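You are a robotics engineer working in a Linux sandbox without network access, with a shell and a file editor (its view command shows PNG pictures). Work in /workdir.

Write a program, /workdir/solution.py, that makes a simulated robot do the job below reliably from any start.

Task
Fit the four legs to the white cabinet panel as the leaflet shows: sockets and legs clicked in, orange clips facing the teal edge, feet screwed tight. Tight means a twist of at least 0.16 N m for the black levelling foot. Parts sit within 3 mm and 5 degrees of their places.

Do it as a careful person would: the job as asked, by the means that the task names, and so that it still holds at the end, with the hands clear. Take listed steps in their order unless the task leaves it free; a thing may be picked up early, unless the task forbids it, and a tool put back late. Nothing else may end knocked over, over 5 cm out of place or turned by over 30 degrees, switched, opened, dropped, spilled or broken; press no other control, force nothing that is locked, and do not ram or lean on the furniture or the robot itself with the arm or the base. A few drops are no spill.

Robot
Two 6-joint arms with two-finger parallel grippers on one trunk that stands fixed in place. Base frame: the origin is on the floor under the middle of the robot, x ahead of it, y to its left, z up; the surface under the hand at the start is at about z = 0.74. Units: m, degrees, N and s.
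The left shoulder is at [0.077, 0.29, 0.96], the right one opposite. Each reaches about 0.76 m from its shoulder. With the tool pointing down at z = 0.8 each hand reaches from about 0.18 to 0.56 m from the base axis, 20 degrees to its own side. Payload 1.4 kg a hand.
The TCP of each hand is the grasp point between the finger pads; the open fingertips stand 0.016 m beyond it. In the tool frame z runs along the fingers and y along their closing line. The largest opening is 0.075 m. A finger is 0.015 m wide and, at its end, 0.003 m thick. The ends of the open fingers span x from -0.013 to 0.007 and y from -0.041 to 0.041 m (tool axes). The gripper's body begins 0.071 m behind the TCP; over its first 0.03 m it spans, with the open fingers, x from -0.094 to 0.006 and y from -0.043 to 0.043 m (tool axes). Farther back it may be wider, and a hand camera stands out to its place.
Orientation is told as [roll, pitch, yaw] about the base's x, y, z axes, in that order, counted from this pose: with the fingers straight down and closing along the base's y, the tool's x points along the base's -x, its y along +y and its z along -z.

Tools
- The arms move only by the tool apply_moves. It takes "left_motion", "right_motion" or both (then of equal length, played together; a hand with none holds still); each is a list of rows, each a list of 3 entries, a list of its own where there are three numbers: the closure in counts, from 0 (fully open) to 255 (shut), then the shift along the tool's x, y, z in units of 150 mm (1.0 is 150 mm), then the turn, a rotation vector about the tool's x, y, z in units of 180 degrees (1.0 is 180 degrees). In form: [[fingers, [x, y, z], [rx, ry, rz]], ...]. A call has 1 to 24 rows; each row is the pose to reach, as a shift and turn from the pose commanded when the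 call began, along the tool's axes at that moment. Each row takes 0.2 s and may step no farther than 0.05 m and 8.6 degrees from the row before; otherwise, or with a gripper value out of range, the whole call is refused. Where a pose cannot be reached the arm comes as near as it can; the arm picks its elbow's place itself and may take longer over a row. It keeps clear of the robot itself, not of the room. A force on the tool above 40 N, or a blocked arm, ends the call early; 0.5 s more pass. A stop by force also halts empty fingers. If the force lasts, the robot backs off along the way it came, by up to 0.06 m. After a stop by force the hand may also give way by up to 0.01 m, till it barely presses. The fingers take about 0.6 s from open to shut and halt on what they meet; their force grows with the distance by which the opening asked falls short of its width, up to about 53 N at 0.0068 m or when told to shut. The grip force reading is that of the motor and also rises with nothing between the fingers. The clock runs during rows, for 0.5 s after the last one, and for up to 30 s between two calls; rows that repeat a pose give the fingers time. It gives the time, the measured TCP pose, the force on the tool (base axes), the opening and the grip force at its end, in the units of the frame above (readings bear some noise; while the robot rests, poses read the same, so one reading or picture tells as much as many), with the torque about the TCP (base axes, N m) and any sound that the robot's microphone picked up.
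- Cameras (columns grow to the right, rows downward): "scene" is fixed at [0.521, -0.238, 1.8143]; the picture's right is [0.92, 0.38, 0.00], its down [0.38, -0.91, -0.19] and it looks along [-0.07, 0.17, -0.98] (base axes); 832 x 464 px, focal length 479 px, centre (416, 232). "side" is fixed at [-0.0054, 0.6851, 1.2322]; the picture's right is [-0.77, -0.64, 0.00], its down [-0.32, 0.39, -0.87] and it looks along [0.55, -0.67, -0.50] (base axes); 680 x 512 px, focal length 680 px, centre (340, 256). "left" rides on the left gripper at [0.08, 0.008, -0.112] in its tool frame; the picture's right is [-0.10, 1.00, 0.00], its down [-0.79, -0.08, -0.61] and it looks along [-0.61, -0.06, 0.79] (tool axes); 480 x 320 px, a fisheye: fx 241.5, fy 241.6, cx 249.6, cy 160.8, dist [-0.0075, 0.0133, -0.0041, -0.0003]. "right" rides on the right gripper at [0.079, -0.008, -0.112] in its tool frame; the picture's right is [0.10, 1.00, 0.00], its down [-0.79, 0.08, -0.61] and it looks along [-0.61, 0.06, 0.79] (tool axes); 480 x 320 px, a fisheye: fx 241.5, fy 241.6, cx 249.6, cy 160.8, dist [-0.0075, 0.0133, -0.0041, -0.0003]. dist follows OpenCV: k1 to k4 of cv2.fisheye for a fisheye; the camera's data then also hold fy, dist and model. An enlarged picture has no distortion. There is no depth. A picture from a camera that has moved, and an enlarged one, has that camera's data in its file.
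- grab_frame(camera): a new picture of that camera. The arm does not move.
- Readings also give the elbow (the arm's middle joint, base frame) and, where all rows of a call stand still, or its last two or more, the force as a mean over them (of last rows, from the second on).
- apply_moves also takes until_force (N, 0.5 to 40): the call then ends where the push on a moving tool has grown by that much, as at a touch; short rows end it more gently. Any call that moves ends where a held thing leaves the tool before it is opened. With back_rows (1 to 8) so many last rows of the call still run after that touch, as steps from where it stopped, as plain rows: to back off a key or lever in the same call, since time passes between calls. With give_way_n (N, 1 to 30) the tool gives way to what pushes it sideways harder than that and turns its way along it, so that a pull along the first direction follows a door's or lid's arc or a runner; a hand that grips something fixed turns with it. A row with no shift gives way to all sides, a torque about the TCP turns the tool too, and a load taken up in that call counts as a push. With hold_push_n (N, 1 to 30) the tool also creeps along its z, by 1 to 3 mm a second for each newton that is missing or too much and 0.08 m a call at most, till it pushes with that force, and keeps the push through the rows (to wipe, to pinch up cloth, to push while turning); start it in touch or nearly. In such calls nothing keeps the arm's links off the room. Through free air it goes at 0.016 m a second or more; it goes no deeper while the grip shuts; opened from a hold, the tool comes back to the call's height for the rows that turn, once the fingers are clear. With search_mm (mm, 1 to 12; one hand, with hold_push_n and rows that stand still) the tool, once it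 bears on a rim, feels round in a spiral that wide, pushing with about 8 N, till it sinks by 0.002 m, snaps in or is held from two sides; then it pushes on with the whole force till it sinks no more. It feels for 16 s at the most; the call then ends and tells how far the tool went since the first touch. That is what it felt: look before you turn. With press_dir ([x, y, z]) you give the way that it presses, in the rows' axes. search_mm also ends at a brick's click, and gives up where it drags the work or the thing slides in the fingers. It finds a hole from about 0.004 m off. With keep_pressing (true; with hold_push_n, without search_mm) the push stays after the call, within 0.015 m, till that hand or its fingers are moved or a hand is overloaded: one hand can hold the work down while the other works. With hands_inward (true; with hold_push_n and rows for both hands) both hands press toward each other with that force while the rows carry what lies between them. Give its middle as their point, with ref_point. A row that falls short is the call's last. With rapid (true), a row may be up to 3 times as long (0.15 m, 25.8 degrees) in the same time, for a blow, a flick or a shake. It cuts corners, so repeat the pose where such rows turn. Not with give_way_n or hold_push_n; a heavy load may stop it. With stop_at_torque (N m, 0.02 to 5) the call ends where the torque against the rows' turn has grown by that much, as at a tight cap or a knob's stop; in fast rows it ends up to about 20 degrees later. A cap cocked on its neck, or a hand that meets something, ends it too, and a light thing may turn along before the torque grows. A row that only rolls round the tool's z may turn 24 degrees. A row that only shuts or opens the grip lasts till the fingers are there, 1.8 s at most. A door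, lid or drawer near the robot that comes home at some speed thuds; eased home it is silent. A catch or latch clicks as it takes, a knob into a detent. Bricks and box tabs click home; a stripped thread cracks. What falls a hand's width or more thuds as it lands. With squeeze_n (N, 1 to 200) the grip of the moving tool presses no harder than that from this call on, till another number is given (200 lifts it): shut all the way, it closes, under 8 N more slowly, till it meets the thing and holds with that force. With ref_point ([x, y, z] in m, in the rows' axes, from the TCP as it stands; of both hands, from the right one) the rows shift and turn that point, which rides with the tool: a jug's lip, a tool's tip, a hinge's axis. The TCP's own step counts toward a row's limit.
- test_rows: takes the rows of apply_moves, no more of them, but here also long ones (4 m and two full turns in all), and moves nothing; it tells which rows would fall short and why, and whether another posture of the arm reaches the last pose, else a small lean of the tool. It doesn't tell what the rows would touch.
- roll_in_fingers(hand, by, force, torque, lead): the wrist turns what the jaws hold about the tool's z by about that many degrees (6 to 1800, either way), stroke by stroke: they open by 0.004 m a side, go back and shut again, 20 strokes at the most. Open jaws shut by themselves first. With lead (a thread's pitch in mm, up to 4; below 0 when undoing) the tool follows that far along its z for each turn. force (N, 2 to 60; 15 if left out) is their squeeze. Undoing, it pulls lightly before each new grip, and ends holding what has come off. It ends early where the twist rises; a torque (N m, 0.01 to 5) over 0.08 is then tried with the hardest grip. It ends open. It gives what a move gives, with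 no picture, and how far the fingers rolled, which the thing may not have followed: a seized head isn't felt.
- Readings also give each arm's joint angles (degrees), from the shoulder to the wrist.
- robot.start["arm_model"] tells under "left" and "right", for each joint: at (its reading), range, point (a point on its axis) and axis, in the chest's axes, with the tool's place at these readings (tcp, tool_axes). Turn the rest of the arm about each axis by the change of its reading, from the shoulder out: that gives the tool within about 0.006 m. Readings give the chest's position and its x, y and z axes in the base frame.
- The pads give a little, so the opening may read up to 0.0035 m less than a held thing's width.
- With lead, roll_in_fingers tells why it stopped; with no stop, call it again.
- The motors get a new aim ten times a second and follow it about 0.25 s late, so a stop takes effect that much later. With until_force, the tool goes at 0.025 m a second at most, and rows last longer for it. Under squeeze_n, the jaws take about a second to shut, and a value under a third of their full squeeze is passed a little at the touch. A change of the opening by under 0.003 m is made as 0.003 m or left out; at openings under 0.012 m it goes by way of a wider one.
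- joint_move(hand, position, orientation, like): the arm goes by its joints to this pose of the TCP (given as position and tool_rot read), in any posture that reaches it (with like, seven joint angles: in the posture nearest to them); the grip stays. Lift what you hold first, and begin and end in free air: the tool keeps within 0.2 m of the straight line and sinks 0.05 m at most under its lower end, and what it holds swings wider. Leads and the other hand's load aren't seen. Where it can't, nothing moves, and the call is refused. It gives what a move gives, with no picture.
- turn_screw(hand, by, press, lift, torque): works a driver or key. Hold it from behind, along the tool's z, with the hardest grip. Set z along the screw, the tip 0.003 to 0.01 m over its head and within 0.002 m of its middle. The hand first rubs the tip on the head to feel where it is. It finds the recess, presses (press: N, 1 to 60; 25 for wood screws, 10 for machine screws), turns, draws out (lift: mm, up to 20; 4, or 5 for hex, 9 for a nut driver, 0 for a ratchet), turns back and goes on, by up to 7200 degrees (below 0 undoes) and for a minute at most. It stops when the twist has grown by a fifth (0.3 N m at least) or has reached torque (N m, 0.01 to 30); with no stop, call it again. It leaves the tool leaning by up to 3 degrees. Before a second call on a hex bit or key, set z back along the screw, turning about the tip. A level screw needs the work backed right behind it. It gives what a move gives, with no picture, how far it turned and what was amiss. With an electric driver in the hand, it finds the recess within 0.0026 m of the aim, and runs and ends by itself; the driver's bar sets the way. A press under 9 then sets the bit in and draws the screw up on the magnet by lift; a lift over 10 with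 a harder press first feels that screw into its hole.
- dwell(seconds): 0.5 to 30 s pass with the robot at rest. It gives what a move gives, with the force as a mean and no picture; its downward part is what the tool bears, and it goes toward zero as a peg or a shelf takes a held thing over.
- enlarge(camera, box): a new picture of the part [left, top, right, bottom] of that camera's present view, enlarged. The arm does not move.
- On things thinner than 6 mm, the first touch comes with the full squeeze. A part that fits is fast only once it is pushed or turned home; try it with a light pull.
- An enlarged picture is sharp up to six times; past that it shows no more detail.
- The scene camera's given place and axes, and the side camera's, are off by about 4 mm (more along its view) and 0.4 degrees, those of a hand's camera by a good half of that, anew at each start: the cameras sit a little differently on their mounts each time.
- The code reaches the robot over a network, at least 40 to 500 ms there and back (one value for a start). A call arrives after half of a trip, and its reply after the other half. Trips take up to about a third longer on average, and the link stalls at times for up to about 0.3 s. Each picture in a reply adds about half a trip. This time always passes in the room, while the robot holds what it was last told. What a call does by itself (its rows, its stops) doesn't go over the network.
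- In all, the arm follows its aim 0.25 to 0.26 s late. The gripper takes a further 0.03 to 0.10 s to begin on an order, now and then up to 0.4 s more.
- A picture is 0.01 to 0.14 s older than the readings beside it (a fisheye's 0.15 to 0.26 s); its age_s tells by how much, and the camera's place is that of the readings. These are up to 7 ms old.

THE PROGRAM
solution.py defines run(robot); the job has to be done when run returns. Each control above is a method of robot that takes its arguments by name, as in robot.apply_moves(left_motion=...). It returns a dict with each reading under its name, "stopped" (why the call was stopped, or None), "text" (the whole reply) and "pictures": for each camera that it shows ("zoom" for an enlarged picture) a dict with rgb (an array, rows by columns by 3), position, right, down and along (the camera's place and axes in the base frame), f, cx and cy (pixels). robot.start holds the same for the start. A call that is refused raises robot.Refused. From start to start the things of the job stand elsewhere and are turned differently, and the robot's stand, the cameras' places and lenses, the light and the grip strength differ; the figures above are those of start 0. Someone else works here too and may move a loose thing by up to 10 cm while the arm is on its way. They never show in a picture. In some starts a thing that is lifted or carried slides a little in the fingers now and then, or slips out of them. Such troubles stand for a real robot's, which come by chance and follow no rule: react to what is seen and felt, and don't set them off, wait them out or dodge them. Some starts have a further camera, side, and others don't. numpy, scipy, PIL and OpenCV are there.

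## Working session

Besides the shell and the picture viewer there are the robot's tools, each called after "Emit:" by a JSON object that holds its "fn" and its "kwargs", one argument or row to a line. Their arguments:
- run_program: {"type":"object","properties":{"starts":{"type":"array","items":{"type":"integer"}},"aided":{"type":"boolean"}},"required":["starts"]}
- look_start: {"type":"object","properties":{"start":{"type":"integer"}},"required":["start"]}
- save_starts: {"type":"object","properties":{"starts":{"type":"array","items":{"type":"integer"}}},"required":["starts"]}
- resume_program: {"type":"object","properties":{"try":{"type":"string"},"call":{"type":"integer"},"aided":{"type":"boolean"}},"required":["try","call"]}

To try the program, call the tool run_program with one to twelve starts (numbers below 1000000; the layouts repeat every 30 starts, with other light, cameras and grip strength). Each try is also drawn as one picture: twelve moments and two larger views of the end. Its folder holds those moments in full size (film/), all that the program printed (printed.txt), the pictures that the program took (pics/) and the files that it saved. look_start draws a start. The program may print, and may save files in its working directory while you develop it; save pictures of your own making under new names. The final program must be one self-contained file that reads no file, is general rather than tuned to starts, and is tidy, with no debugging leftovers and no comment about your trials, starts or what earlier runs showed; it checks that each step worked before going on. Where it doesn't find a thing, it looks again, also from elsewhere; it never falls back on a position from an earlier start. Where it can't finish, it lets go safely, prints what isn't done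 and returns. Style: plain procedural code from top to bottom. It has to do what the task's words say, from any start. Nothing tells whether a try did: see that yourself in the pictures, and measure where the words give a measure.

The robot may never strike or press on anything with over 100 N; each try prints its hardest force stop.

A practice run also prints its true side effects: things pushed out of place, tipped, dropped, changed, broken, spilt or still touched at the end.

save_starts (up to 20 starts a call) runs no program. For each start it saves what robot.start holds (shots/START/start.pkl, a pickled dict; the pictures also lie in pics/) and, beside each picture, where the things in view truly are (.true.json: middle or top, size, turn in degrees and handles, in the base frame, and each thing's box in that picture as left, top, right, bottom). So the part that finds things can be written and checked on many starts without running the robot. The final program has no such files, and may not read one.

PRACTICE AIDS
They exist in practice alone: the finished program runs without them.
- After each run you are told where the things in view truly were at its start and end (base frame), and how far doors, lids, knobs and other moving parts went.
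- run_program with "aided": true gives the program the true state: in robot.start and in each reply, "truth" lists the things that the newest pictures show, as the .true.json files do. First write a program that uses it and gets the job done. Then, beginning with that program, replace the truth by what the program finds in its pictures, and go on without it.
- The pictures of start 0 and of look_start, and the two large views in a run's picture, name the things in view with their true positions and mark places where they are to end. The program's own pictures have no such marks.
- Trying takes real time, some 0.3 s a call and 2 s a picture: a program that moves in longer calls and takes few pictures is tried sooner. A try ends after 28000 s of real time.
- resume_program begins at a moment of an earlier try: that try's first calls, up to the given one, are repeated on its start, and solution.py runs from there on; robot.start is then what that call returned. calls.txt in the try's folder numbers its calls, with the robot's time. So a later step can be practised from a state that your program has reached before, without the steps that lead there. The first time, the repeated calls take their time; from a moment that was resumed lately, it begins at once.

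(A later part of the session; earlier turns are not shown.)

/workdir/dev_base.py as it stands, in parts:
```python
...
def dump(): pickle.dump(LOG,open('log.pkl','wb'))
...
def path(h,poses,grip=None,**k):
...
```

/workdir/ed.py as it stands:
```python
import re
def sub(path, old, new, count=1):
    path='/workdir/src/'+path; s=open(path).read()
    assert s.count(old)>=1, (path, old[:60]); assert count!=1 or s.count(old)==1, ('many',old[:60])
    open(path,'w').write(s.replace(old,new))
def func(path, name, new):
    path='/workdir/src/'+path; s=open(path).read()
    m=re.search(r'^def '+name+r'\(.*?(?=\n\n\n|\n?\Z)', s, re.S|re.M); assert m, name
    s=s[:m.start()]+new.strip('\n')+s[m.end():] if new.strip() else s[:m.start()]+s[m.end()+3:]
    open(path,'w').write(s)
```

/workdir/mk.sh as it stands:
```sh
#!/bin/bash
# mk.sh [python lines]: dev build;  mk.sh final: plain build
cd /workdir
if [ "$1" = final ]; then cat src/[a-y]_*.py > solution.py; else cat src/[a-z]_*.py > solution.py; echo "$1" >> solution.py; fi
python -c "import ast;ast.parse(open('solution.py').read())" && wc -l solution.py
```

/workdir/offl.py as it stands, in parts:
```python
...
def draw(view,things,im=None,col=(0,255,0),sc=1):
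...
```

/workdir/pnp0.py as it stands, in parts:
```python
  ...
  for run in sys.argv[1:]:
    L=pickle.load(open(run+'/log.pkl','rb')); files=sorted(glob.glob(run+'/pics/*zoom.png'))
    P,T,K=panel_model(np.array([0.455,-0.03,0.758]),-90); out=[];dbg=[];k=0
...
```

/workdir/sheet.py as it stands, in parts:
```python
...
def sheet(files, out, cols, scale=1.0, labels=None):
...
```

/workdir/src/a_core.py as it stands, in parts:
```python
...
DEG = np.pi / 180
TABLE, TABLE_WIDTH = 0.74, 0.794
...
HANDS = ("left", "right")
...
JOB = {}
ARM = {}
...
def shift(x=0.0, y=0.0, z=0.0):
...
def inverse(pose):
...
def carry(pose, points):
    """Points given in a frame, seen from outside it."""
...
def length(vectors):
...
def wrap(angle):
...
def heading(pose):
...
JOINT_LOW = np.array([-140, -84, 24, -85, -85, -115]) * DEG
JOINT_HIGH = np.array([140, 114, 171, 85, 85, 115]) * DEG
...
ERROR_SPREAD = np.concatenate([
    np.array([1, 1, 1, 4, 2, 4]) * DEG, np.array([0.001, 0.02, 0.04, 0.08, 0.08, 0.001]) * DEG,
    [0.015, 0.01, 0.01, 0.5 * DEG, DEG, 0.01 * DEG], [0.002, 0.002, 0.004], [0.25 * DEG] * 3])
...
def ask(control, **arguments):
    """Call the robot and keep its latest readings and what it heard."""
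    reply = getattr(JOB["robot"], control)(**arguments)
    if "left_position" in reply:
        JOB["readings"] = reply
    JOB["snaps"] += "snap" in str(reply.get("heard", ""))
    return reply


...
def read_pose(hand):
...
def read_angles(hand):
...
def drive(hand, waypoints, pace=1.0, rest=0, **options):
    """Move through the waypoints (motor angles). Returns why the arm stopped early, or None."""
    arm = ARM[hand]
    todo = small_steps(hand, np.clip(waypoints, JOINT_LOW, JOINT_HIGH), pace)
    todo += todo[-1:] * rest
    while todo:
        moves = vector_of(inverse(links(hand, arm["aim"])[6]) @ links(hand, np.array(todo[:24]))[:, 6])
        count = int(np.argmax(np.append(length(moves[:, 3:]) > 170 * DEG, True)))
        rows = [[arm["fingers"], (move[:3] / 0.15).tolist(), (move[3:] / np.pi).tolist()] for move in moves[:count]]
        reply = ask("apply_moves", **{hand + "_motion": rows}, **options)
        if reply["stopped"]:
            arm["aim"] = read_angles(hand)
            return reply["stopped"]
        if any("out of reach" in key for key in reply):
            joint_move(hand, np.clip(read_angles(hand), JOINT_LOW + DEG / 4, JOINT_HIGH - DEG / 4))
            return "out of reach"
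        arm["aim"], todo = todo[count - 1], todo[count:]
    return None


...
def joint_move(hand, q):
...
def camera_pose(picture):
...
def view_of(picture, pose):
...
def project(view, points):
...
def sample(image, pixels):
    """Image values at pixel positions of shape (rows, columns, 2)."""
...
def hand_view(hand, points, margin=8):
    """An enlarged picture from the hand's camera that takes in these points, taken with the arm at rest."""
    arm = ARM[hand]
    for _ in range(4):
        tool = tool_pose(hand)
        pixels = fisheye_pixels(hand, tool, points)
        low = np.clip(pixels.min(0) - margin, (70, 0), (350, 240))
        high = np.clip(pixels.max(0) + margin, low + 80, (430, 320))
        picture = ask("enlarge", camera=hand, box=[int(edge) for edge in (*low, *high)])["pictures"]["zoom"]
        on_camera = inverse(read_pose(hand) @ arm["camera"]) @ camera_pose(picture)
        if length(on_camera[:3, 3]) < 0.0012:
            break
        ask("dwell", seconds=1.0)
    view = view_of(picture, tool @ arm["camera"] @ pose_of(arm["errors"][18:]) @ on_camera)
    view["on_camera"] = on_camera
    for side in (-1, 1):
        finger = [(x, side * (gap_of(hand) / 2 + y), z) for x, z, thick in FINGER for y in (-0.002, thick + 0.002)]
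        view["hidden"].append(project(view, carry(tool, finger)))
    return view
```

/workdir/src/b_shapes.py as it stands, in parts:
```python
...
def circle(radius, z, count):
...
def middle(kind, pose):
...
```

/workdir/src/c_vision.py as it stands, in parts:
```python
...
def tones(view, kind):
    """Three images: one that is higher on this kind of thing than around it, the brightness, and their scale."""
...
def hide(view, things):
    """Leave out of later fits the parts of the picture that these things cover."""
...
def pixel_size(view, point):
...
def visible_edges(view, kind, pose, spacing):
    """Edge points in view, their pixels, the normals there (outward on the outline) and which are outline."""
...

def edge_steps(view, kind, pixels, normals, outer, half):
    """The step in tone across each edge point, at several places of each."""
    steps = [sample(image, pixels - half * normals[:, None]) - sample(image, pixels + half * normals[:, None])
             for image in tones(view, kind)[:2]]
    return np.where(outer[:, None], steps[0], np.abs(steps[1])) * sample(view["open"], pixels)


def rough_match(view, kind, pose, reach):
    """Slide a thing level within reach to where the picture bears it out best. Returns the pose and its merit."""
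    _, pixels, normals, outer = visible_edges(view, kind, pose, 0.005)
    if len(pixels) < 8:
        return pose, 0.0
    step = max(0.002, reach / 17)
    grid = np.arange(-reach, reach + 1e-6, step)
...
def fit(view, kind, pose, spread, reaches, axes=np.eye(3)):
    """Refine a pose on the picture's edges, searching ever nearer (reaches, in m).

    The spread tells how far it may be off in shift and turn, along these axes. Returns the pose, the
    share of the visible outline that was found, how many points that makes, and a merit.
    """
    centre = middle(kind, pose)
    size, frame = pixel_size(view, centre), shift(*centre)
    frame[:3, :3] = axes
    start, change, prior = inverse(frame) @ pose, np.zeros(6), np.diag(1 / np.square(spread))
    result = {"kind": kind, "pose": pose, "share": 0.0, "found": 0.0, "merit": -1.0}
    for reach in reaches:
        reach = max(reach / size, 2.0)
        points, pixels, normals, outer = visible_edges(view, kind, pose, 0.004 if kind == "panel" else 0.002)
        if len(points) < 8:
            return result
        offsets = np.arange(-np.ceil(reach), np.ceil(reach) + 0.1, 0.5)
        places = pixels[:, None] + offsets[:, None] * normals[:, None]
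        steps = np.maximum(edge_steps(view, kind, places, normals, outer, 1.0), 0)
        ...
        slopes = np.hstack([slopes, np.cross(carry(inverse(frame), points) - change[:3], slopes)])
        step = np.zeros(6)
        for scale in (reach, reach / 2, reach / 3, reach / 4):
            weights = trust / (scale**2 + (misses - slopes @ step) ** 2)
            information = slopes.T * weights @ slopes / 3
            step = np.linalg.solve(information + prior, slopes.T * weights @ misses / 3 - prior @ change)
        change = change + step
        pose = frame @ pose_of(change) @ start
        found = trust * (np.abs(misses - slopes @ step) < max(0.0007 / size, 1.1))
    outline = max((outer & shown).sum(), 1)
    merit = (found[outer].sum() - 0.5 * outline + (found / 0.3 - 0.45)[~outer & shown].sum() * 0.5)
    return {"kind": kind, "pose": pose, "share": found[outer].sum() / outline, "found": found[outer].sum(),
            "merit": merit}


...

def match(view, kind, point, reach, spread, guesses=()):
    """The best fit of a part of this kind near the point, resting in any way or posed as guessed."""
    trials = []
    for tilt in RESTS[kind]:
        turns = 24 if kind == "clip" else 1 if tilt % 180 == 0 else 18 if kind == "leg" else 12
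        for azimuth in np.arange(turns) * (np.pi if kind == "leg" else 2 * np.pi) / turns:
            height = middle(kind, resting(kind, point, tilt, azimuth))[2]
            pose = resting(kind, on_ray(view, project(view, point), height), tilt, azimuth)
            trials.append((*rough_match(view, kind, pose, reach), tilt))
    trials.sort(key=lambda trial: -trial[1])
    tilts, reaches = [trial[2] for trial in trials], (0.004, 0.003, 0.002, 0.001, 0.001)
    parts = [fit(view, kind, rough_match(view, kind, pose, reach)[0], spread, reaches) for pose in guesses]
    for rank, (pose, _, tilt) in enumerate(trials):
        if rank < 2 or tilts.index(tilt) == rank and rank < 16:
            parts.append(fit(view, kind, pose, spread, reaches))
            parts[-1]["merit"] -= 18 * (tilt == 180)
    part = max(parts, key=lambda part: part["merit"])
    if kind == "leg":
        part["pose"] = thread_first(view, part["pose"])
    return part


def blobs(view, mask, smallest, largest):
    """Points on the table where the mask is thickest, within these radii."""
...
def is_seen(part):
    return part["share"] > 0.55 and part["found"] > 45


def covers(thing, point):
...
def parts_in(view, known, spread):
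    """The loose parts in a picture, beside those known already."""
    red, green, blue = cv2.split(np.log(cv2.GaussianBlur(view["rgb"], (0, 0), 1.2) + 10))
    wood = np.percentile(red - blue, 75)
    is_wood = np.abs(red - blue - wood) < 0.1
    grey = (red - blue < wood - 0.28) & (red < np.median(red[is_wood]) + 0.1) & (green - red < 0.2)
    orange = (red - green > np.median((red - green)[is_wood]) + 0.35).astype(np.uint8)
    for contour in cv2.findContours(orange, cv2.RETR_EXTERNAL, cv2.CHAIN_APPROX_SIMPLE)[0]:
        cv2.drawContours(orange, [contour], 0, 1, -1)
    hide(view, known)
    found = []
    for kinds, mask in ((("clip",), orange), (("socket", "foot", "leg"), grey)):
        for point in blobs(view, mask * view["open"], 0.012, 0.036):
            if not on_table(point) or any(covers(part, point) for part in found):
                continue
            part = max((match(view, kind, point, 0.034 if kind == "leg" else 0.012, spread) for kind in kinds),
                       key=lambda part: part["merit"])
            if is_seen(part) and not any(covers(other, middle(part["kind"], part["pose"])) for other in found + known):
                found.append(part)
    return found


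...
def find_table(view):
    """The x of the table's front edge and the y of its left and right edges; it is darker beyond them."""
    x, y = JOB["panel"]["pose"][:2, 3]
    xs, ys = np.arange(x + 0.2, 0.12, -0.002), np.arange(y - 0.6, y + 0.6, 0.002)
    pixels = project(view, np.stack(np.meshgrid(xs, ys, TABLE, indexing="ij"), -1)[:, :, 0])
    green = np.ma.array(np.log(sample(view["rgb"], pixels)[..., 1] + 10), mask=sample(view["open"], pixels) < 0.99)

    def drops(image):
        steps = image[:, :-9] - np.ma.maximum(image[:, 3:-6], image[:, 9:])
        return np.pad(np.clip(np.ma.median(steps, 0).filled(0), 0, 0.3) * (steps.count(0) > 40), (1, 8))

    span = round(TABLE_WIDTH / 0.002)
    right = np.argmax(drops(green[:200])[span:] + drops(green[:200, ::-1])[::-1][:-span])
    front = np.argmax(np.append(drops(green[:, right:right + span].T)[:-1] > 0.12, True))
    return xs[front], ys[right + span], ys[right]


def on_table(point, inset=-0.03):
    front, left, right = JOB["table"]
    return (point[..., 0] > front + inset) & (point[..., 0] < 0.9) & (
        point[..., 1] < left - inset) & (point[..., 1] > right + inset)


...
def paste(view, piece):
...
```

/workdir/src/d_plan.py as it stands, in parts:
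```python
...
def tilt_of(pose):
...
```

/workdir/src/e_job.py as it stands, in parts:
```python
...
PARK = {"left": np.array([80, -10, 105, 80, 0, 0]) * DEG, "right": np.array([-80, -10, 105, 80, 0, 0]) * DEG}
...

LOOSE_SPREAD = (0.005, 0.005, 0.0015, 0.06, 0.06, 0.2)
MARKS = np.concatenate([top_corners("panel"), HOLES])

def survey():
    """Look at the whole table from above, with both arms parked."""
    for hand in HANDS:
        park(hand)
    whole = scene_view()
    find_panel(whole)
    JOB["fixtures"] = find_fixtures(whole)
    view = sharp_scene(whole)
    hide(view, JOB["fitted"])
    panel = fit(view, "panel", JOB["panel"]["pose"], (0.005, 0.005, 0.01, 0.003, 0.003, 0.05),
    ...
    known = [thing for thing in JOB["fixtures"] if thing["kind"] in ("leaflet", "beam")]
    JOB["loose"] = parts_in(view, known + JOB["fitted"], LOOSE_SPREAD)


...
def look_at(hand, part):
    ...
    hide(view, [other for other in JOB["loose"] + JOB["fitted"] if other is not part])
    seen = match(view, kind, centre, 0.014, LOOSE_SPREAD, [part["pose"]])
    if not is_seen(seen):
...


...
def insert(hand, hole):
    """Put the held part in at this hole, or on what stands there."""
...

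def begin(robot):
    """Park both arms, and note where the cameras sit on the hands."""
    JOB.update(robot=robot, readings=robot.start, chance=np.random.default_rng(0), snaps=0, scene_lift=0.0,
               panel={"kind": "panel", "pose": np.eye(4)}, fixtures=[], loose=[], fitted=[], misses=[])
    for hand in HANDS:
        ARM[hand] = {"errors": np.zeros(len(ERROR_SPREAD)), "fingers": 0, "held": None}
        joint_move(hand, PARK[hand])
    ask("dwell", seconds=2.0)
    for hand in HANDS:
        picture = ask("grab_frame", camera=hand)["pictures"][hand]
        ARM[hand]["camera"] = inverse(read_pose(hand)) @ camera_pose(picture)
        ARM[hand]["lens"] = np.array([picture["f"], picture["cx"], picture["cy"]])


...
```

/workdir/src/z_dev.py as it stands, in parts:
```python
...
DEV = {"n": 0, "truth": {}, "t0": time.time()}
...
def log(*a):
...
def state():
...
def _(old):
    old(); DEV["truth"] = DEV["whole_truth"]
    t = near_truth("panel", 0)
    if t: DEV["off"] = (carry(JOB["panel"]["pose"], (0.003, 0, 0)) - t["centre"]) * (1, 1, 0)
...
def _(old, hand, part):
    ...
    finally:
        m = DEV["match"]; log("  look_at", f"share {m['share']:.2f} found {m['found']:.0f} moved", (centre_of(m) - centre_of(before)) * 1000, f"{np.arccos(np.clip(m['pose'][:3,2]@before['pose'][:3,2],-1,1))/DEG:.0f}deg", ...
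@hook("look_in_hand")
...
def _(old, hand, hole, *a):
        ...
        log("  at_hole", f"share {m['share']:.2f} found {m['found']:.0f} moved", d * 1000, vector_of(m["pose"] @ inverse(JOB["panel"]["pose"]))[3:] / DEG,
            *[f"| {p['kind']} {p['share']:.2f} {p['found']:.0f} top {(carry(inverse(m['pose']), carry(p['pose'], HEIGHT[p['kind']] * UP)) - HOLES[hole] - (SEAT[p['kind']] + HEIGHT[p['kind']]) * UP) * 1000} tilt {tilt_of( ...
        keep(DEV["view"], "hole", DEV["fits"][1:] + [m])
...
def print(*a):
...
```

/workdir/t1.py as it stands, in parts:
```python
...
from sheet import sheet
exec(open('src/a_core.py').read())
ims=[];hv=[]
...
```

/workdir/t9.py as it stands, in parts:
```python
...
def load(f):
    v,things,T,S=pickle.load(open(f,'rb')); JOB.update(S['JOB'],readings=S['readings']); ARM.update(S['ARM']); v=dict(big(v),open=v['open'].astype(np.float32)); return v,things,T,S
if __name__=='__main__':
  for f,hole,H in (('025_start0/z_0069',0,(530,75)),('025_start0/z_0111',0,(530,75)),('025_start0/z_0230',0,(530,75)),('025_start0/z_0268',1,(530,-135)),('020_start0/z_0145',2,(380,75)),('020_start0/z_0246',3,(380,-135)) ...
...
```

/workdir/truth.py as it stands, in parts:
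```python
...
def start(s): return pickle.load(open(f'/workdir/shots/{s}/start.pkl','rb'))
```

```bash
cd /workdir; python - <<'E'
from ed import *
sub('a_core.py','''        if reply["stopped"]:
            arm["aim"] = read_angles(hand)
            return reply["stopped"]
        if any("out of reach" in key for key in reply):
            joint_move(hand, np.clip(read_angles(hand), JOINT_LOW + DEG / 4, JOINT_HIGH - DEG / 4))
            return "out of reach"
''','''        trouble = reply["stopped"] or next((key for key in reply if "out of reach" in key), None)
        if trouble:
            # The aim that rows count from is now unknown, so set it anew.
            joint_move(hand, np.clip(read_angles(hand), JOINT_LOW + DEG / 4, JOINT_HIGH - DEG / 4))
            return trouble
''')
sub('a_core.py','''        if length(on_camera[:3, 3]) < 0.0012:''','''        if length(on_camera[:3, 3]) < 0.003:''')
func('e_job.py','begin','''
def begin(robot):
    """Note where the cameras sit on the hands, and park both arms."""
    JOB.update(robot=robot, readings=robot.start, chance=np.random.default_rng(0), snaps=0, scene_lift=0.0,
               panel={"kind": "panel", "pose": np.eye(4)}, fixtures=[], loose=[], fitted=[], misses=[])
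    for hand in HANDS:
        picture = robot.start["pictures"][hand]
        ARM[hand] = {"errors": np.zeros(len(ERROR_SPREAD)), "fingers": 0, "held": None, "haven": None,
                     "camera": inverse(read_pose(hand)) @ camera_pose(picture),
                     "lens": np.array([picture["f"], picture["cx"], picture["cy"]])}
    for hand in HANDS:
        joint_move(hand, PARK[hand])
''')
sub('z_dev.py','''    old(); DEV["truth"] = DEV["whole_truth"]
''','''    old(); DEV["truth"] = DEV["whole_truth"]; pickle.dump((DEV["truth"], state()), open(f"s_{DEV['n']:04d}.pkl", "wb"))
''')
E
./mk.sh 'DEV.update(stop=3)'; grep -n "DEV\[\"n\"\] >=" solution.py
```

```text
1789 solution.py
1770:        if DEV["n"] >= DEV.get("stop", 1e9): raise KeyboardInterrupt
```

```bash
cd /workdir; cat > rs.py <<'E'
# replay a survey from a run's pics folder
from offl import *
import offl, json, os
from PIL import Image
def pic(f):
    d=json.load(open(f[:-4]+'.json')); d['rgb']=np.array(Image.open(f).convert('RGB')); return d
def replay(run, which=0, state=None):
    fs=sorted(glob.glob(f'runs/{run}/pics/*.png'),key=lambda f:int(os.path.basename(f).split('_')[0])); sc=[k for k,f in enumerate(fs) if f.endswith('_scene.png') and not os.path.basename(f).startswith('000')]
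    k=sc[which]; whole=pic(fs[k]); tiles=[]
    for f in fs[k+1:]:
        p=pic(f)
        if not f.endswith('zoom.png') or length(np.array(p['position'])-whole['position'])>1e-3: break
        tiles.append(p)
    JOB.update(scene_lift=0.0,panel={"kind":"panel","pose":np.eye(4)},fixtures=[],loose=[],fitted=[],misses=[],chance=np.random.default_rng(0),setbacks=0)
    if state: JOB.update(state)
    offl.park=lambda h:None
    offl.scene_view=lambda box=None: view_of(whole, shift(z=JOB["scene_lift"]) @ camera_pose(whole))
    keep={}
    def sharp(w):
        zoom=tiles[0]['f']/w['f']
        v={"rgb": cv2.resize(w["rgb"], None, fx=zoom, fy=zoom), "pose": w["pose"], "f": w["f"] * zoom, "centre": w["centre"] * zoom, "hidden": []}
        for t in tiles: paste(v,view_of(t,w['pose']))
        keep['v']=v; return v
    offl.sharp_scene=sharp
    offl.survey(); return keep['v']
if __name__=='__main__':
    old=offl.match; log=[]
    def m(*a):
        r=old(*a); log.append(r); return r
    offl.match=m
    for run in sys.argv[1:]:
        log.clear(); t0=time.time(); v=replay(run)
        print(run,''.join(sorted(p['kind'][0] for p in JOB['loose'])),round(time.time()-t0),'s', ' '.join(f"{p['kind'][0]}{p['share']:.2f}" for p in JOB['loose'] if p['share']<0.8))
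        if len(sys.argv)==2:
            for r in log: print('  ',r['kind'],middle(r['kind'],r['pose']),round(tilt_of(r['pose'])),round(r['share'],2),round(r['found']),round(r['merit']), any(r is p for p in JOB['loose']))
            print(JOB['table']); Image.fromarray(draw(v,JOB['loose'])).save('v/a.png')
E
python rs.py 027_start3; python rs.py 027_start0 027_start4 018_start37 019_start34 019_start35 019_start43 019_start44 019_start49 019_start50 019_start53 019_start59; python - <<'E'
from offl import *
L=pickle.load(open('v/layouts.pkl','rb'))
print(L[3]['table'],[(p['kind'],np.round(middle(p['kind'],p['pose']),3).tolist(),round(tilt_of(p['pose']))) for p in L[3]['loose']])
E
```

```text
027_start3 cfffflllsss 6 s l0.70 l0.63
   clip [0.5039 0.3614 0.7481] 1 0.99 173 88 True
   socket [0.2988 0.2469 0.7613] 175 0.97 97 27 False
   foot [0.2999 0.2468 0.7568] 2 1.0 102 51 True
   leg [0.3071 0.2375 0.79  ] 176 0.36 29 -15 False
   socket [0.2886 0.1234 0.7613] 175 0.99 98 29 False
   foot [0.2899 0.1239 0.7568] 3 1.0 101 50 True
   leg [0.2942 0.1343 0.79  ] 176 0.39 23 -11 False
   socket [ 0.3354 -0.2833  0.7618] 32 0.67 66 5 False
   foot [ 0.3361 -0.28    0.7572] 4 1.0 106 59 True
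   leg [ 0.3379 -0.256   0.7899] 179 0.38 58 -22 False
   socket [ 0.4756 -0.3412  0.7615] 32 0.69 68 16 False
   foot [ 0.477  -0.3383  0.7571] 3 0.99 103 56 True
   leg [ 0.4874 -0.308   0.756 ] 88 0.36 57 -21 False
   socket [0.3706 0.3851 0.7662] 105 0.44 53 -4 False
   foot [0.3818 0.3832 0.7649] 75 0.39 45 -10 False
   leg [0.3821 0.3814 0.7555] 88 0.95 139 61 True
   socket [0.29   0.3345 0.7661] 107 0.51 63 4 False
   foot [0.298  0.3249 0.765 ] 76 0.62 75 14 False
   leg [0.2941 0.3433 0.7556] 90 0.7 101 27 True
   socket [0.6694 0.3358 0.7617] 0 1.0 108 80 True
   foot [0.6695 0.336  0.7561] 6 1.0 95 48 False
   leg [0.6688 0.3347 0.7901] 178 0.86 49 19 False
   socket [ 0.2589 -0.0136  0.7609] 27 0.28 27 -5 False
   foot [ 0.2687 -0.0211  0.7568] 4 0.4 42 -9 False
   leg [ 0.2622 -0.0262  0.7557] 89 0.44 68 -3 False
   socket [ 0.2946 -0.0173  0.7659] 103 0.4 52 -9 False
   foot [ 0.2899 -0.0261  0.757 ] 1 0.46 48 -5 False
   leg [ 0.2622 -0.0262  0.7557] 89 0.44 68 -3 False
   socket [ 0.475  -0.2729  0.761 ] 27 0.34 33 -5 False
   foot [ 0.4768 -0.269   0.7569] 3 0.39 41 -11 False
   leg [ 0.4557 -0.2587  0.756 ] 91 0.54 88 2 False
   socket [ 0.4808 -0.2644  0.7659] 106 0.48 96 -5 False
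   foot [ 0.4781 -0.2655  0.757 ] 1 0.43 44 -5 False
   leg [ 0.455  -0.2606  0.7559] 90 0.63 105 18 True
   socket [0.3906 0.2971 0.761 ] 3 0.97 95 64 True
   foot [0.3911 0.2967 0.7559] 7 0.99 104 52 False
   leg [0.4007 0.2967 0.7902] 3 0.72 42 10 False
   socket [ 0.6871 -0.3047  0.7608] 2 1.0 98 72 True
   foot [ 0.6875 -0.3085  0.7571] 175 0.95 100 37 False
   leg [ 0.687  -0.2873  0.7902] 2 0.52 78 2 False
(np.float64(0.23578577276830714), np.float64(0.423178800847396), np.float64(-0.3708211991526047))
027_start0 cffffllllssss 6 s 
027_start4 ccffffllllssss 5 s l0.74
018_start37 ccffffllllssss 5 s l0.71 l0.70
019_start34 ccffffllllssss 6 s 
019_start35 ccffffllllssss 5 s 
019_start43 ccffffllllssss 5 s l0.78
019_start44 ccffffllllssss 5 s l0.79
019_start49 ccffffllllssss 6 s l0.80 l0.70
019_start50 ccffffllllssss 6 s l0.73 l0.78
019_start53 ccffffllllssss 6 s 
019_start59 ccfffflllssss 6 s l0.68
(np.float64(0.2329981724810568), np.float64(0.4188953015098934), np.float64(-0.3751046984901073)) [('socket', [0.385, -0.201, 0.76], 29), ('socket', [0.392, 0.293, 0.76], 0), ('socket', [0.671, 0.33, 0.76], 0), ('socket', [0.684, -0.311, 0.76], 0), ('foot', [0.29, 0.121, 0.757], 0), ('foot', [0.301, 0.244, 0.757], 0), ('foot', [0.332, -0.284, 0.757], 0), ('foot', [0.473, -0.344, 0.757], 0), ('leg', [0.261, -0.029, 0.756], 90), ('leg', [0.296, 0.339, 0.756], 90), ('leg', [0.384, 0.377, 0.756], 90), ('leg', [0.452, -0.265, 0.756], 90), ('clip', [0.506, 0.356, 0.748], 0), ('clip', [0.561, -0.308, 0.748], 0)]
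```

```bash
cd /workdir; cat > t10.py <<'E'
from rs import *
v=replay(sys.argv[1])
red, green, blue = cv2.split(np.log(cv2.GaussianBlur(v["rgb"], (0, 0), 1.2) + 10))
wood = np.percentile(red - blue, 75)
is_wood = np.abs(red - blue - wood) < 0.1
grey = (red - blue < wood - 0.28) & (red < np.median(red[is_wood]) + 0.1) & (green - red < 0.2)
orange = (red - green > np.median((red - green)[is_wood]) + 0.35)
ims=[]
for p in eval(sys.argv[2]):
    c=project(v,np.array((*p,0.755))).astype(int); s=np.s_[c[1]-70:c[1]+70,c[0]-70:c[0]+70]
    ims+=[v['rgb'][s].astype(np.uint8),(np.dstack([orange,grey,1-v['open']])[s]*255).astype(np.uint8)]
sheet(ims,'v/a.png',6,1.2)
E
python t10.py 027_start3 "[(0.385,-0.201),(0.561,-0.308),(0.261,-0.029),(0.452,-0.265),(0.296,0.339),(0.506,0.356)]"
```

```text
(no output)
```

View /workdir/v/a.png

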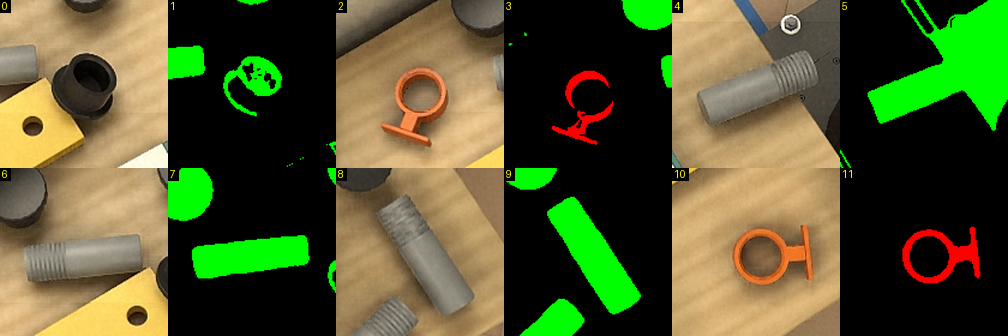

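```bash
cd /workdir; cat > t11.py <<'E'
from rs import *
ims=[]
for run in sys.argv[1:]:
  v=replay(run)
  for part in sorted([p for p in JOB['loose'] if p['kind']=='leg'],key=lambda p:p['share'])[:2]:
    _,px,n,o=visible_edges(v,'leg',part['pose'],0.002); c=project(v,middle('leg',part['pose'])).astype(int)-64
    off=np.arange(-4,4.1,0.5); st=edge_steps(v,'leg',px[:,None]+off[:,None]*n[:,None],n,o,1.0); b=off[st.argmax(1)]
    im=cv2.resize(v['rgb'][c[1]:c[1]+128,c[0]:c[0]+128].astype(np.uint8),None,fx=2.6,fy=2.6,interpolation=cv2.INTER_CUBIC)
    for a,nn,bb,oo in zip(px-c,n,b,o):
        if oo: cv2.circle(im,tuple(((a)*2.6).astype(int).tolist()),0,(0,255,0),-1); cv2.circle(im,tuple(((a+nn*bb)*2.6).astype(int).tolist()),0,(255,0,0),-1)
    ims.append(im); print(run,round(part['share'],2),np.round(np.percentile(b[o],[10,30,50,70,90]),1),pixel_size(v,part['pose'][:3,3]))
sheet(ims,'v/a.png',3,1)
E
python t11.py 027_start3 019_start49 018_start37
```

```text
027_start3 0.63 [-1.5 -0.5  0.   0.5  4. ] 0.0010610049459943262
027_start3 0.7 [-1.5 -0.5  0.   0.   3. ] 0.0010263317228746116
019_start49 0.7 [-1.5 -0.5 -0.5  0.   4. ] 0.001016022288988758
019_start49 0.8 [-1.5 -0.5  0.   0.   2.1] 0.0009783324507988422
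018_start37 0.7 [-1.1 -0.5 -0.2  1.   3. ] 0.00111481019223582
018_start37 0.71 [-2.  -0.5  0.   0.5  1.5] 0.0010258629550290914
```

View /workdir/v/a.png

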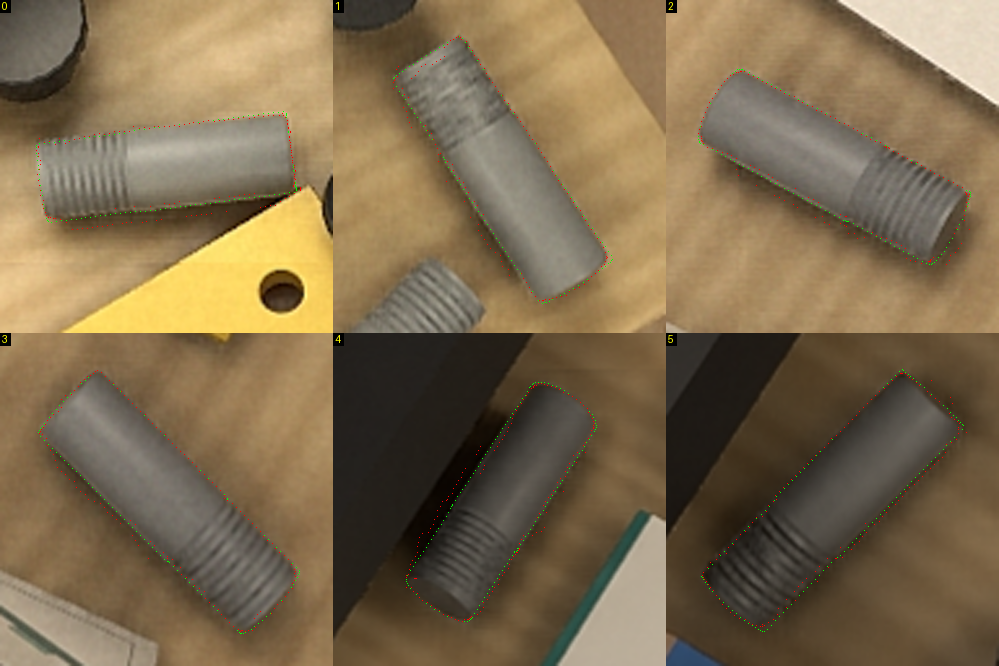

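```bash
cd /workdir; python - <<'E'
from ed import *
func('c_vision.py','edge_steps','''
def edge_steps(view, kind, pixels, normals, outer, half):
    """The step in tone across each edge point, at several places of each.

    A grey part may be lighter or darker than what lies behind it, unless that is known to be the table.
    """
    tone, light = (sample(image, pixels - half * normals[:, None]) - sample(image, pixels + half * normals[:, None])
                   for image in tones(view, kind)[:2])
    if kind not in ("panel", "clip"):
        plain = on_table(on_ray(view, pixels.mean(1), TABLE), 0.004) & view.get("plain", True)
        tone = np.where(plain[:, None], tone, np.hypot(tone, 0.25 * light))
    return np.where(outer[:, None], tone, np.abs(light)) * sample(view["open"], pixels)
''')
func('c_vision.py','on_ray','''
def on_ray(view, pixels, z):
    """The points at height z that show at these pixels."""
    rays = np.insert((pixels - view["centre"]) / view["f"], 2, 1, -1) @ view["pose"][:3, :3].T
    return view["pose"][:3, 3] + rays * (z - view["pose"][2, 3]) / np.minimum(rays[..., 2:], -1e-3)
''')
sub('c_vision.py','max(0.0007 / size, 1.1)','max(0.0007 / size, 1.4)')
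sub('c_vision.py','''    grey = (red - blue < wood - 0.28) & (red < np.median(red[is_wood]) + 0.1) & (green - red < 0.2)
    orange = (red - green > np.median((red - green)[is_wood]) + 0.35).astype(np.uint8)
    for contour in cv2.findContours(orange, cv2.RETR_EXTERNAL, cv2.CHAIN_APPROX_SIMPLE)[0]:
        cv2.drawContours(orange, [contour], 0, 1, -1)
''','''    darkness = np.median(red[is_wood]) - red
    grey = (wood - red + blue + 0.25 * np.clip(darkness - 0.5, 0, 1) > 0.28) & (darkness > -0.1) & (green - red < 0.2)
    orange = (red - green > np.median((red - green)[is_wood]) + 0.26).astype(np.uint8)
    for contour in cv2.findContours(orange, cv2.RETR_EXTERNAL, cv2.CHAIN_APPROX_SIMPLE)[0]:
        cv2.fillConvexPoly(orange, cv2.convexHull(contour), 1)
''')
E
python rs.py 027_start3 | grep -v "0\.[234][0-9]* [0-9]* -";  python rs.py 027_start0 027_start4 018_start37 019_start34 019_start35 019_start43 019_start44 019_start49 019_start50 019_start53 019_start59
```

```text
027_start3 ccffffllllsssss 7 s l0.79 l0.78 l0.61 s0.63
   clip [0.5039 0.3614 0.7481] 1 1.0 175 89 True
   clip [ 0.5644 -0.3022  0.7477] 1 0.98 192 107 True
   socket [0.6694 0.3358 0.7617] 0 1.0 108 84 True
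   foot [0.6695 0.336  0.7561] 6 1.0 94 47 False
   leg [0.6689 0.3348 0.7901] 178 0.96 54 25 False
   socket [0.2988 0.2469 0.7613] 175 1.0 100 30 False
   foot [0.2999 0.2468 0.7568] 2 1.0 102 51 True
   socket [0.2876 0.1236 0.7616] 28 0.86 87 33 False
   foot [0.2899 0.1239 0.7568] 3 1.0 101 50 True
   socket [ 0.3354 -0.2816  0.7617] 29 0.75 78 14 False
   foot [ 0.3361 -0.28    0.7572] 4 1.0 106 59 True
   socket [0.3906 0.2971 0.761 ] 3 1.0 98 71 True
   foot [0.3911 0.2967 0.7559] 7 1.0 104 52 False
   leg [0.4007 0.2967 0.7902] 3 0.76 44 13 False
   socket [ 0.6871 -0.3047  0.7608] 2 1.0 98 72 True
   foot [ 0.6883 -0.3084  0.7568] 174 1.0 106 47 False
   leg [ 0.6874 -0.2917  0.7902] 7 0.62 92 22 False
   socket [ 0.3876 -0.1968  0.7611] 28 0.96 108 59 True
   foot [ 0.3847 -0.1977  0.7641] 73 0.75 93 31 False
   leg [ 0.3903 -0.1774  0.7901] 176 0.53 80 9 False
   socket [0.3706 0.3851 0.7662] 105 0.5 60 4 False
   leg [0.3821 0.3814 0.7555] 88 0.98 144 67 True
   foot [0.2986 0.3646 0.765 ] 73 0.64 73 13 False
   leg [0.2941 0.3433 0.7556] 90 0.79 114 40 True
   leg [ 0.2623 -0.0262  0.7554] 89 0.78 121 50 True
   leg [ 0.4557 -0.2587  0.756 ] 91 0.61 101 14 True
   socket [0.218  0.047  0.7659] 106 0.63 126 27 True
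   foot [0.2171 0.0207 0.765 ] 78 0.45 55 0 False
   leg [0.2192 0.0068 0.7901] 2 0.67 100 22 False
(np.float64(0.23578577276830714), np.float64(0.423178800847396), np.float64(-0.3708211991526047))
027_start0 ccfffflllllssss 7 s l0.56
027_start4 ccffffllllssss 6 s l0.76
018_start37 ccffffllllssss 6 s l0.79 l0.72
019_start34 ccffffllllssss 7 s 
019_start35 ccffffllllssss 6 s 
019_start43 ccffffllllssss 6 s 
019_start44 ccffffllllssss 7 s 
019_start49 ccffffflllllssss 7 s f0.56 l0.75 l0.65
019_start50 ccffffllllssss 6 s l0.75
019_start53 ccffffllllssss 6 s 
019_start59 ccffffllllssss 7 s l0.69
```

```bash
cd /workdir; python - <<'E'
from ed import *
sub('c_vision.py','''            if is_seen(part) and not any(covers(other, middle(part["kind"], part["pose"])) for other in found + known):
                found.append(part)
''','''            point = middle(part["kind"], part["pose"])
            if is_seen(part) and on_table(point, 0) and not any(covers(other, point) for other in found + known):
                found.append(part)
''')
s=open('rs.py').read()
s=s.replace("        if len(sys.argv)==2:","""        L=pickle.load(open('v/layouts.pkl','rb'))[int(run.split('start')[1])%30]['loose']
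        for p in JOB['loose']:
            c=middle(p['kind'],p['pose']); t=min(L,key=lambda t:length(middle(t['kind'],t['pose'])-c)); d=length(middle(t['kind'],t['pose'])-c)
            ang=np.arccos(np.clip(p['pose'][:3,2]@t['pose'][:3,2],-1,1))/DEG if p['kind']!='clip' else abs(wrap(heading(p['pose'])-heading(t['pose'])))/DEG
            if d>0.014 or t['kind']!=p['kind'] or abs(tilt_of(p['pose'])-tilt_of(t['pose']))>15 or ang>15 and p['kind'] in('leg','clip'): print('    BAD',p['kind'],c,round(tilt_of(p['pose'])),round(p['share'],2),round(p['merit']),'vs',t['kind'],round(d,3),round(tilt_of(t['pose'])),round(ang))
        if len(sys.argv)==2:""")
open('rs.py','w').write(s)
E
python rs.py 027_start3 027_start0 027_start4 018_start37 019_start34 019_start35 019_start43 019_start44 019_start49 019_start50 019_start53 019_start59
```

```text
027_start3 ccffffllllssss 7 s l0.79 l0.78 l0.61
    BAD leg [0.2941 0.3433 0.7556] 90 0.79 40 vs leg 0.005 90 23
    BAD leg [ 0.2623 -0.0262  0.7554] 89 0.78 50 vs leg 0.003 90 139
027_start0 ccffffllllssss 7 s 
    BAD leg [0.3081 0.1922 0.7553] 89 0.98 79 vs leg 0.005 90 179
    BAD leg [0.3074 0.3193 0.7555] 84 0.86 58 vs leg 0.006 90 173
027_start4 ccffffllllssss 7 s l0.76
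018_start37 ccffffllllssss 6 s l0.79 l0.72
019_start34 ccffffllllssss 7 s 
019_start35 ccffffllllssss 7 s 
019_start43 ccffffllllssss 7 s 
019_start44 ccffffllllssss 7 s 
    BAD leg [0.4707 0.3962 0.7551] 87 1.0 73 vs leg 0.011 90 52
019_start49 ccffffflllllssss 7 s f0.56 l0.75 l0.65
    BAD foot [0.1765 0.0821 0.7651] 73 0.56 2 vs foot 0.149 0 73
    BAD leg [ 0.2149 -0.1323  0.7557] 89 0.99 84 vs leg 0.005 90 179
    BAD leg [ 0.1731 -0.0182  0.7899] 2 0.65 20 vs leg 0.124 90 91
019_start50 ccffffllllssss 6 s l0.75
    BAD leg [0.4774 0.3742 0.7551] 90 0.99 75 vs leg 0.009 90 180
    BAD leg [0.4038 0.3366 0.7557] 90 0.98 64 vs leg 0.008 90 179
019_start53 ccffffllllssss 6 s 
    BAD leg [0.331  0.0477 0.7551] 90 0.99 85 vs leg 0.004 90 179
    BAD leg [ 0.3476 -0.0877  0.7552] 91 0.99 68 vs leg 0.005 90 90
019_start59 ccffffllllssss 7 s l0.69
    BAD leg [ 0.7057 -0.2745  0.7557] 93 0.95 27 vs leg 0.004 90 176
```

```bash
cd /workdir; cat > t12.py <<'E'
from rs import *
ims=[]
for run in sys.argv[1:]:
  v=replay(run); L=pickle.load(open('v/layouts.pkl','rb'))[int(run.split('start')[1])%30]
  print(run,np.array(JOB['table']),np.array(L['table']))
  im=draw(v,[p for p in JOB['loose'] if p['kind']=='leg'][:0])
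  for part in [p for p in JOB['loose'] if p['kind']=='leg']:
    c=project(v,middle('leg',part['pose'])).astype(int)-60; p=project(v,carry(part['pose'],(0,0,0.108))).astype(int); cv2.circle(im,tuple(p.tolist()),3,(255,0,0),-1)
    ims.append(np.pad(im,((60,60),(60,60),(0,0)))[c[1]+60:c[1]+180,c[0]+60:c[0]+180])
sheet(ims,'v/a.png',8,1.05)
E
python t12.py 027_start3 027_start0 019_start44 019_start49 019_start50 019_start53 019_start59 018_start37
```

```text
027_start3 [ 0.2358  0.4232 -0.3708] [ 0.233   0.4189 -0.3751]
027_start0 [ 0.2386  0.363  -0.431 ] [ 0.237  0.364 -0.43 ]
019_start44 [ 0.2969  0.413  -0.381 ] [ 0.2839  0.417  -0.377 ]
019_start49 [ 0.1427  0.3652 -0.4288] [ 0.121   0.3648 -0.4292]
019_start50 [ 0.2327  0.4107 -0.3833] [ 0.235   0.4159 -0.3781]
019_start53 [ 0.2876  0.4661 -0.3279] [ 0.284   0.4662 -0.3278]
019_start59 [ 0.2345  0.4176 -0.3764] [ 0.235   0.4168 -0.3772]
018_start37 [ 0.1435  0.3659 -0.4281] [ 0.161  0.366 -0.428]
```

View /workdir/v/a.png

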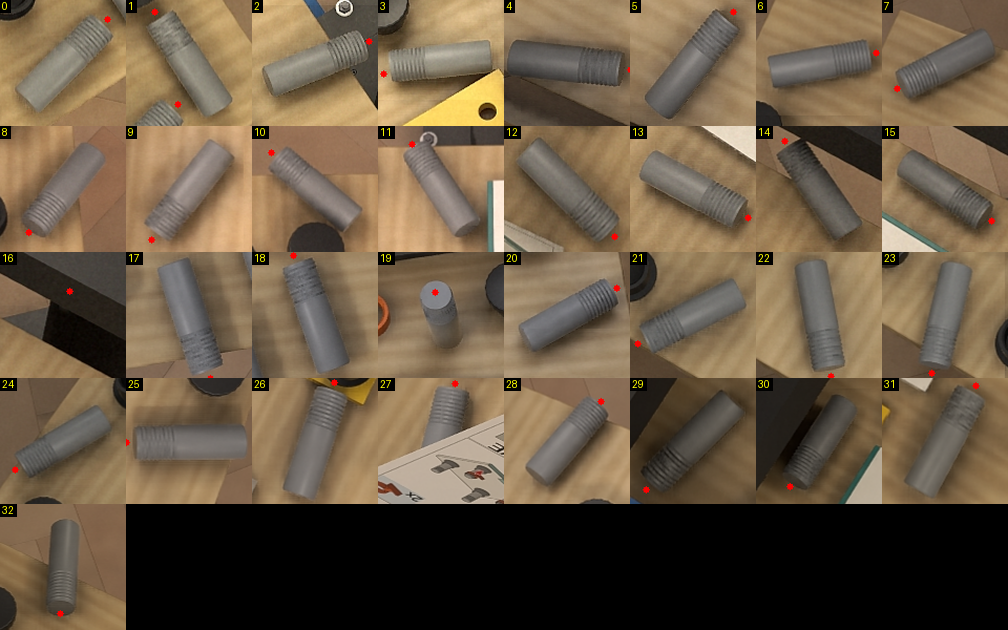

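```bash
cd /workdir; cat > t13.py <<'E'
exec(open('t9.py').read().split("if __name__")[0])
ims=[]
for f in ('027_start4/z_0352','027_start0/z_0369','027_start0/z_0443','027_start4/z_0441'):
    v,things,T,S=load(f'runs/{f}_hole.pkl'); s=things[0]
    hide(v,[]); v['plain']=False
    r=fit(v,'socket',s['pose'],(0.01,0.01,0.01,0.05,0.05,0.01),(0.003,0.002,0.001,0.001))
    c=project(v,carry(r['pose'],(0,0,0.026))); w=int(0.034/pixel_size(v,r['pose'][:3,3])); k=250/w
    M=np.array([[k,0,250-k*c[0]],[0,k,250-k*c[1]]]); im=cv2.warpAffine(((v['rgb']/255)**0.6*255).astype(np.uint8),M,(500,500),flags=cv2.INTER_CUBIC)
    for p in visible_edges(v,'socket',r['pose'],0.003)[1]: cv2.circle(im,tuple(((p-0.5-c)*k+250).astype(int).tolist()),1,(0,255,0),-1)
    ims.append(im); P=things[-1]['pose']; print(f,r['share'],carry(inverse(P),carry(r['pose'],(0,0,0.04)))*1000,carry(inverse(P),v['pose'][:3,3])*1000)
sheet(ims,'v/a.png',2,0.9)
E
python t13.py
```

```text
027_start4/z_0352 0.9669421487603306 [-75.5 109.6  28.2] [-68.1 242.   70.9]
027_start0/z_0369 0.9634146341463414 [-71.5 106.1  29.9] [ 45.7 173.2  89.3]
027_start0/z_0443 0.9506172839506173 [  78.7 -103.2   30.6] [188.9 -28.7  93.8]
027_start4/z_0441 0.8069498208928699 [-73.7 105.5  29.2] [ 45.5 184.   74.8]
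```

View /workdir/v/a.png

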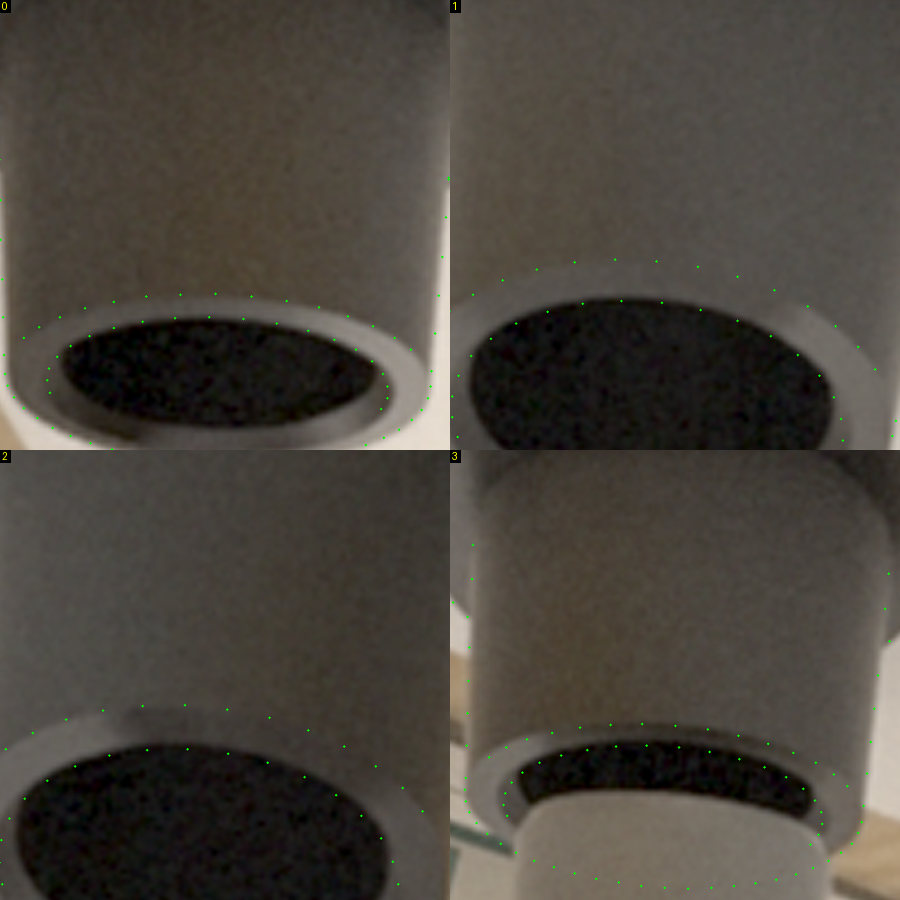

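```bash
cd /workdir; python - <<'E'
from ed import *
func('c_vision.py','parts_in','''
def parts_in(view, known):
    """The loose parts in a picture, beside the things known already."""
    hide(view, known)
    red, green, blue = cv2.split(np.log(cv2.GaussianBlur(view["rgb"], (0, 0), 1.2) + 10))
    pixels = np.stack(np.meshgrid(*map(np.arange, red.shape[::-1])), -1)
    table = on_table(on_ray(view, pixels, TABLE + 0.018), -0.005) & (view["open"] > 0)
    if table.sum() < 2000:
        return []
    wood = np.percentile((red - blue)[table], 65)
    is_wood = table & (np.abs(red - blue - wood) < 0.1)
    darkness = np.median(red[is_wood]) - red
    grey = (wood - red + blue + 0.25 * np.clip(darkness - 0.5, 0, 1) > 0.28) & (darkness > -0.1) & (green - red < 0.2)
    orange = (table & (red - green > np.median((red - green)[is_wood]) + 0.26)).astype(np.uint8)
    for contour in cv2.findContours(orange, cv2.RETR_EXTERNAL, cv2.CHAIN_APPROX_SIMPLE)[0]:
        cv2.fillConvexPoly(orange, cv2.convexHull(contour), 1)
    found = []
    for kinds, mask, smallest in ((("clip",), orange, 0.008), (("socket", "foot", "leg"), grey & table, 0.012)):
        for point in blobs(view, mask, smallest, 0.036):
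            if any(covers(part, point) for part in found):
                continue
            part = max((match(view, kind, point, 0.034 if kind == "leg" else 0.014) for kind in kinds),
                       key=lambda part: part["merit"])
            point = middle(part["kind"], part["pose"])
            if is_seen(part) and on_table(point, 0) and not any(covers(other, point) for other in found + known):
                found.append(part)
    return found
''')
sub('c_vision.py','def match(view, kind, point, reach, spread, guesses=()):','def match(view, kind, point, reach, guesses=()):')
sub('c_vision.py','''    tilts, reaches = [trial[2] for trial in trials], (0.004, 0.003, 0.002, 0.001, 0.001)
''','''    tilts = [trial[2] for trial in trials]
    spread, reaches = (0.005, 0.005, 0.0015, 0.06, 0.06, 0.2), (0.004, 0.003, 0.002, 0.001, 0.001)
''')
sub('c_vision.py','''    return xs[front], ys[right + span], ys[right]''','''    return max(xs[front], 0.19), ys[right + span], ys[right]''')
sub('c_vision.py','def on_table(point, inset=-0.03):','def on_table(point, inset):')
sub('c_vision.py','''    return {"kind": kind, "pose": pose, "share": found[outer].sum() / outline, "found": found[outer].sum(),
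            "merit": merit}''','''    return {"kind": kind, "pose": pose, "share": found[outer].sum() / outline, "outline": outline, "merit": merit}''')
sub('c_vision.py','''"share": 0.0, "found": 0.0, "merit": -1.0}''','''"share": 0.0, "outline": 0, "merit": -99.0}''')
sub('c_vision.py','''share of the visible outline that was found, how many points that makes, and a merit.''','''share of the visible outline that was found, how many points that outline has, and a merit.''')
sub('c_vision.py','''    return part["share"] > 0.55 and part["found"] > 45''','''    return part["share"] > 0.55 and part["share"] * part["outline"] > 45''')
sub('e_job.py','''LOOSE_SPREAD = (0.005, 0.005, 0.0015, 0.06, 0.06, 0.2)
''','')
sub('e_job.py','''known + JOB["fitted"], LOOSE_SPREAD)''','''known + JOB["fitted"])''')
sub('e_job.py','''0.014, LOOSE_SPREAD, [part["pose"]])''','''0.014, [part["pose"]])''')
s=open('src/z_dev.py').read().replace("{m['found']:.0f}","{m['outline']:.0f}").replace("{p['found']:.0f}","{p['outline']:.0f}"); open('src/z_dev.py','w').write(s)
s=open('rs.py').read().replace("r['found']","r['outline']").replace("in('leg','clip')","in('clip',)"); open('rs.py','w').write(s)
E
python rs.py 027_start3 027_start0 027_start4 018_start37 019_start34 019_start35 019_start43 019_start44 019_start49 019_start50 019_start53 019_start59
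```

```text
027_start3 ccffffllllssss 7 s l0.79 l0.78 l0.61
027_start0 ccffffllllssss 7 s 
027_start4 ccffffllllssss 7 s l0.76
018_start37 ccffflllssss 6 s 
019_start34 ccffffllllssss 7 s 
019_start35 ccffffllllssss 7 s 
019_start43 ccffffllllssss 7 s 
019_start44 ccffffllllssss 7 s 
019_start49 ccfffflllssss 7 s l0.75
019_start50 ccffffllllssss 7 s l0.75
019_start53 ccffffllllssss 7 s 
019_start59 ccfffflllssss 7 s l0.69
```

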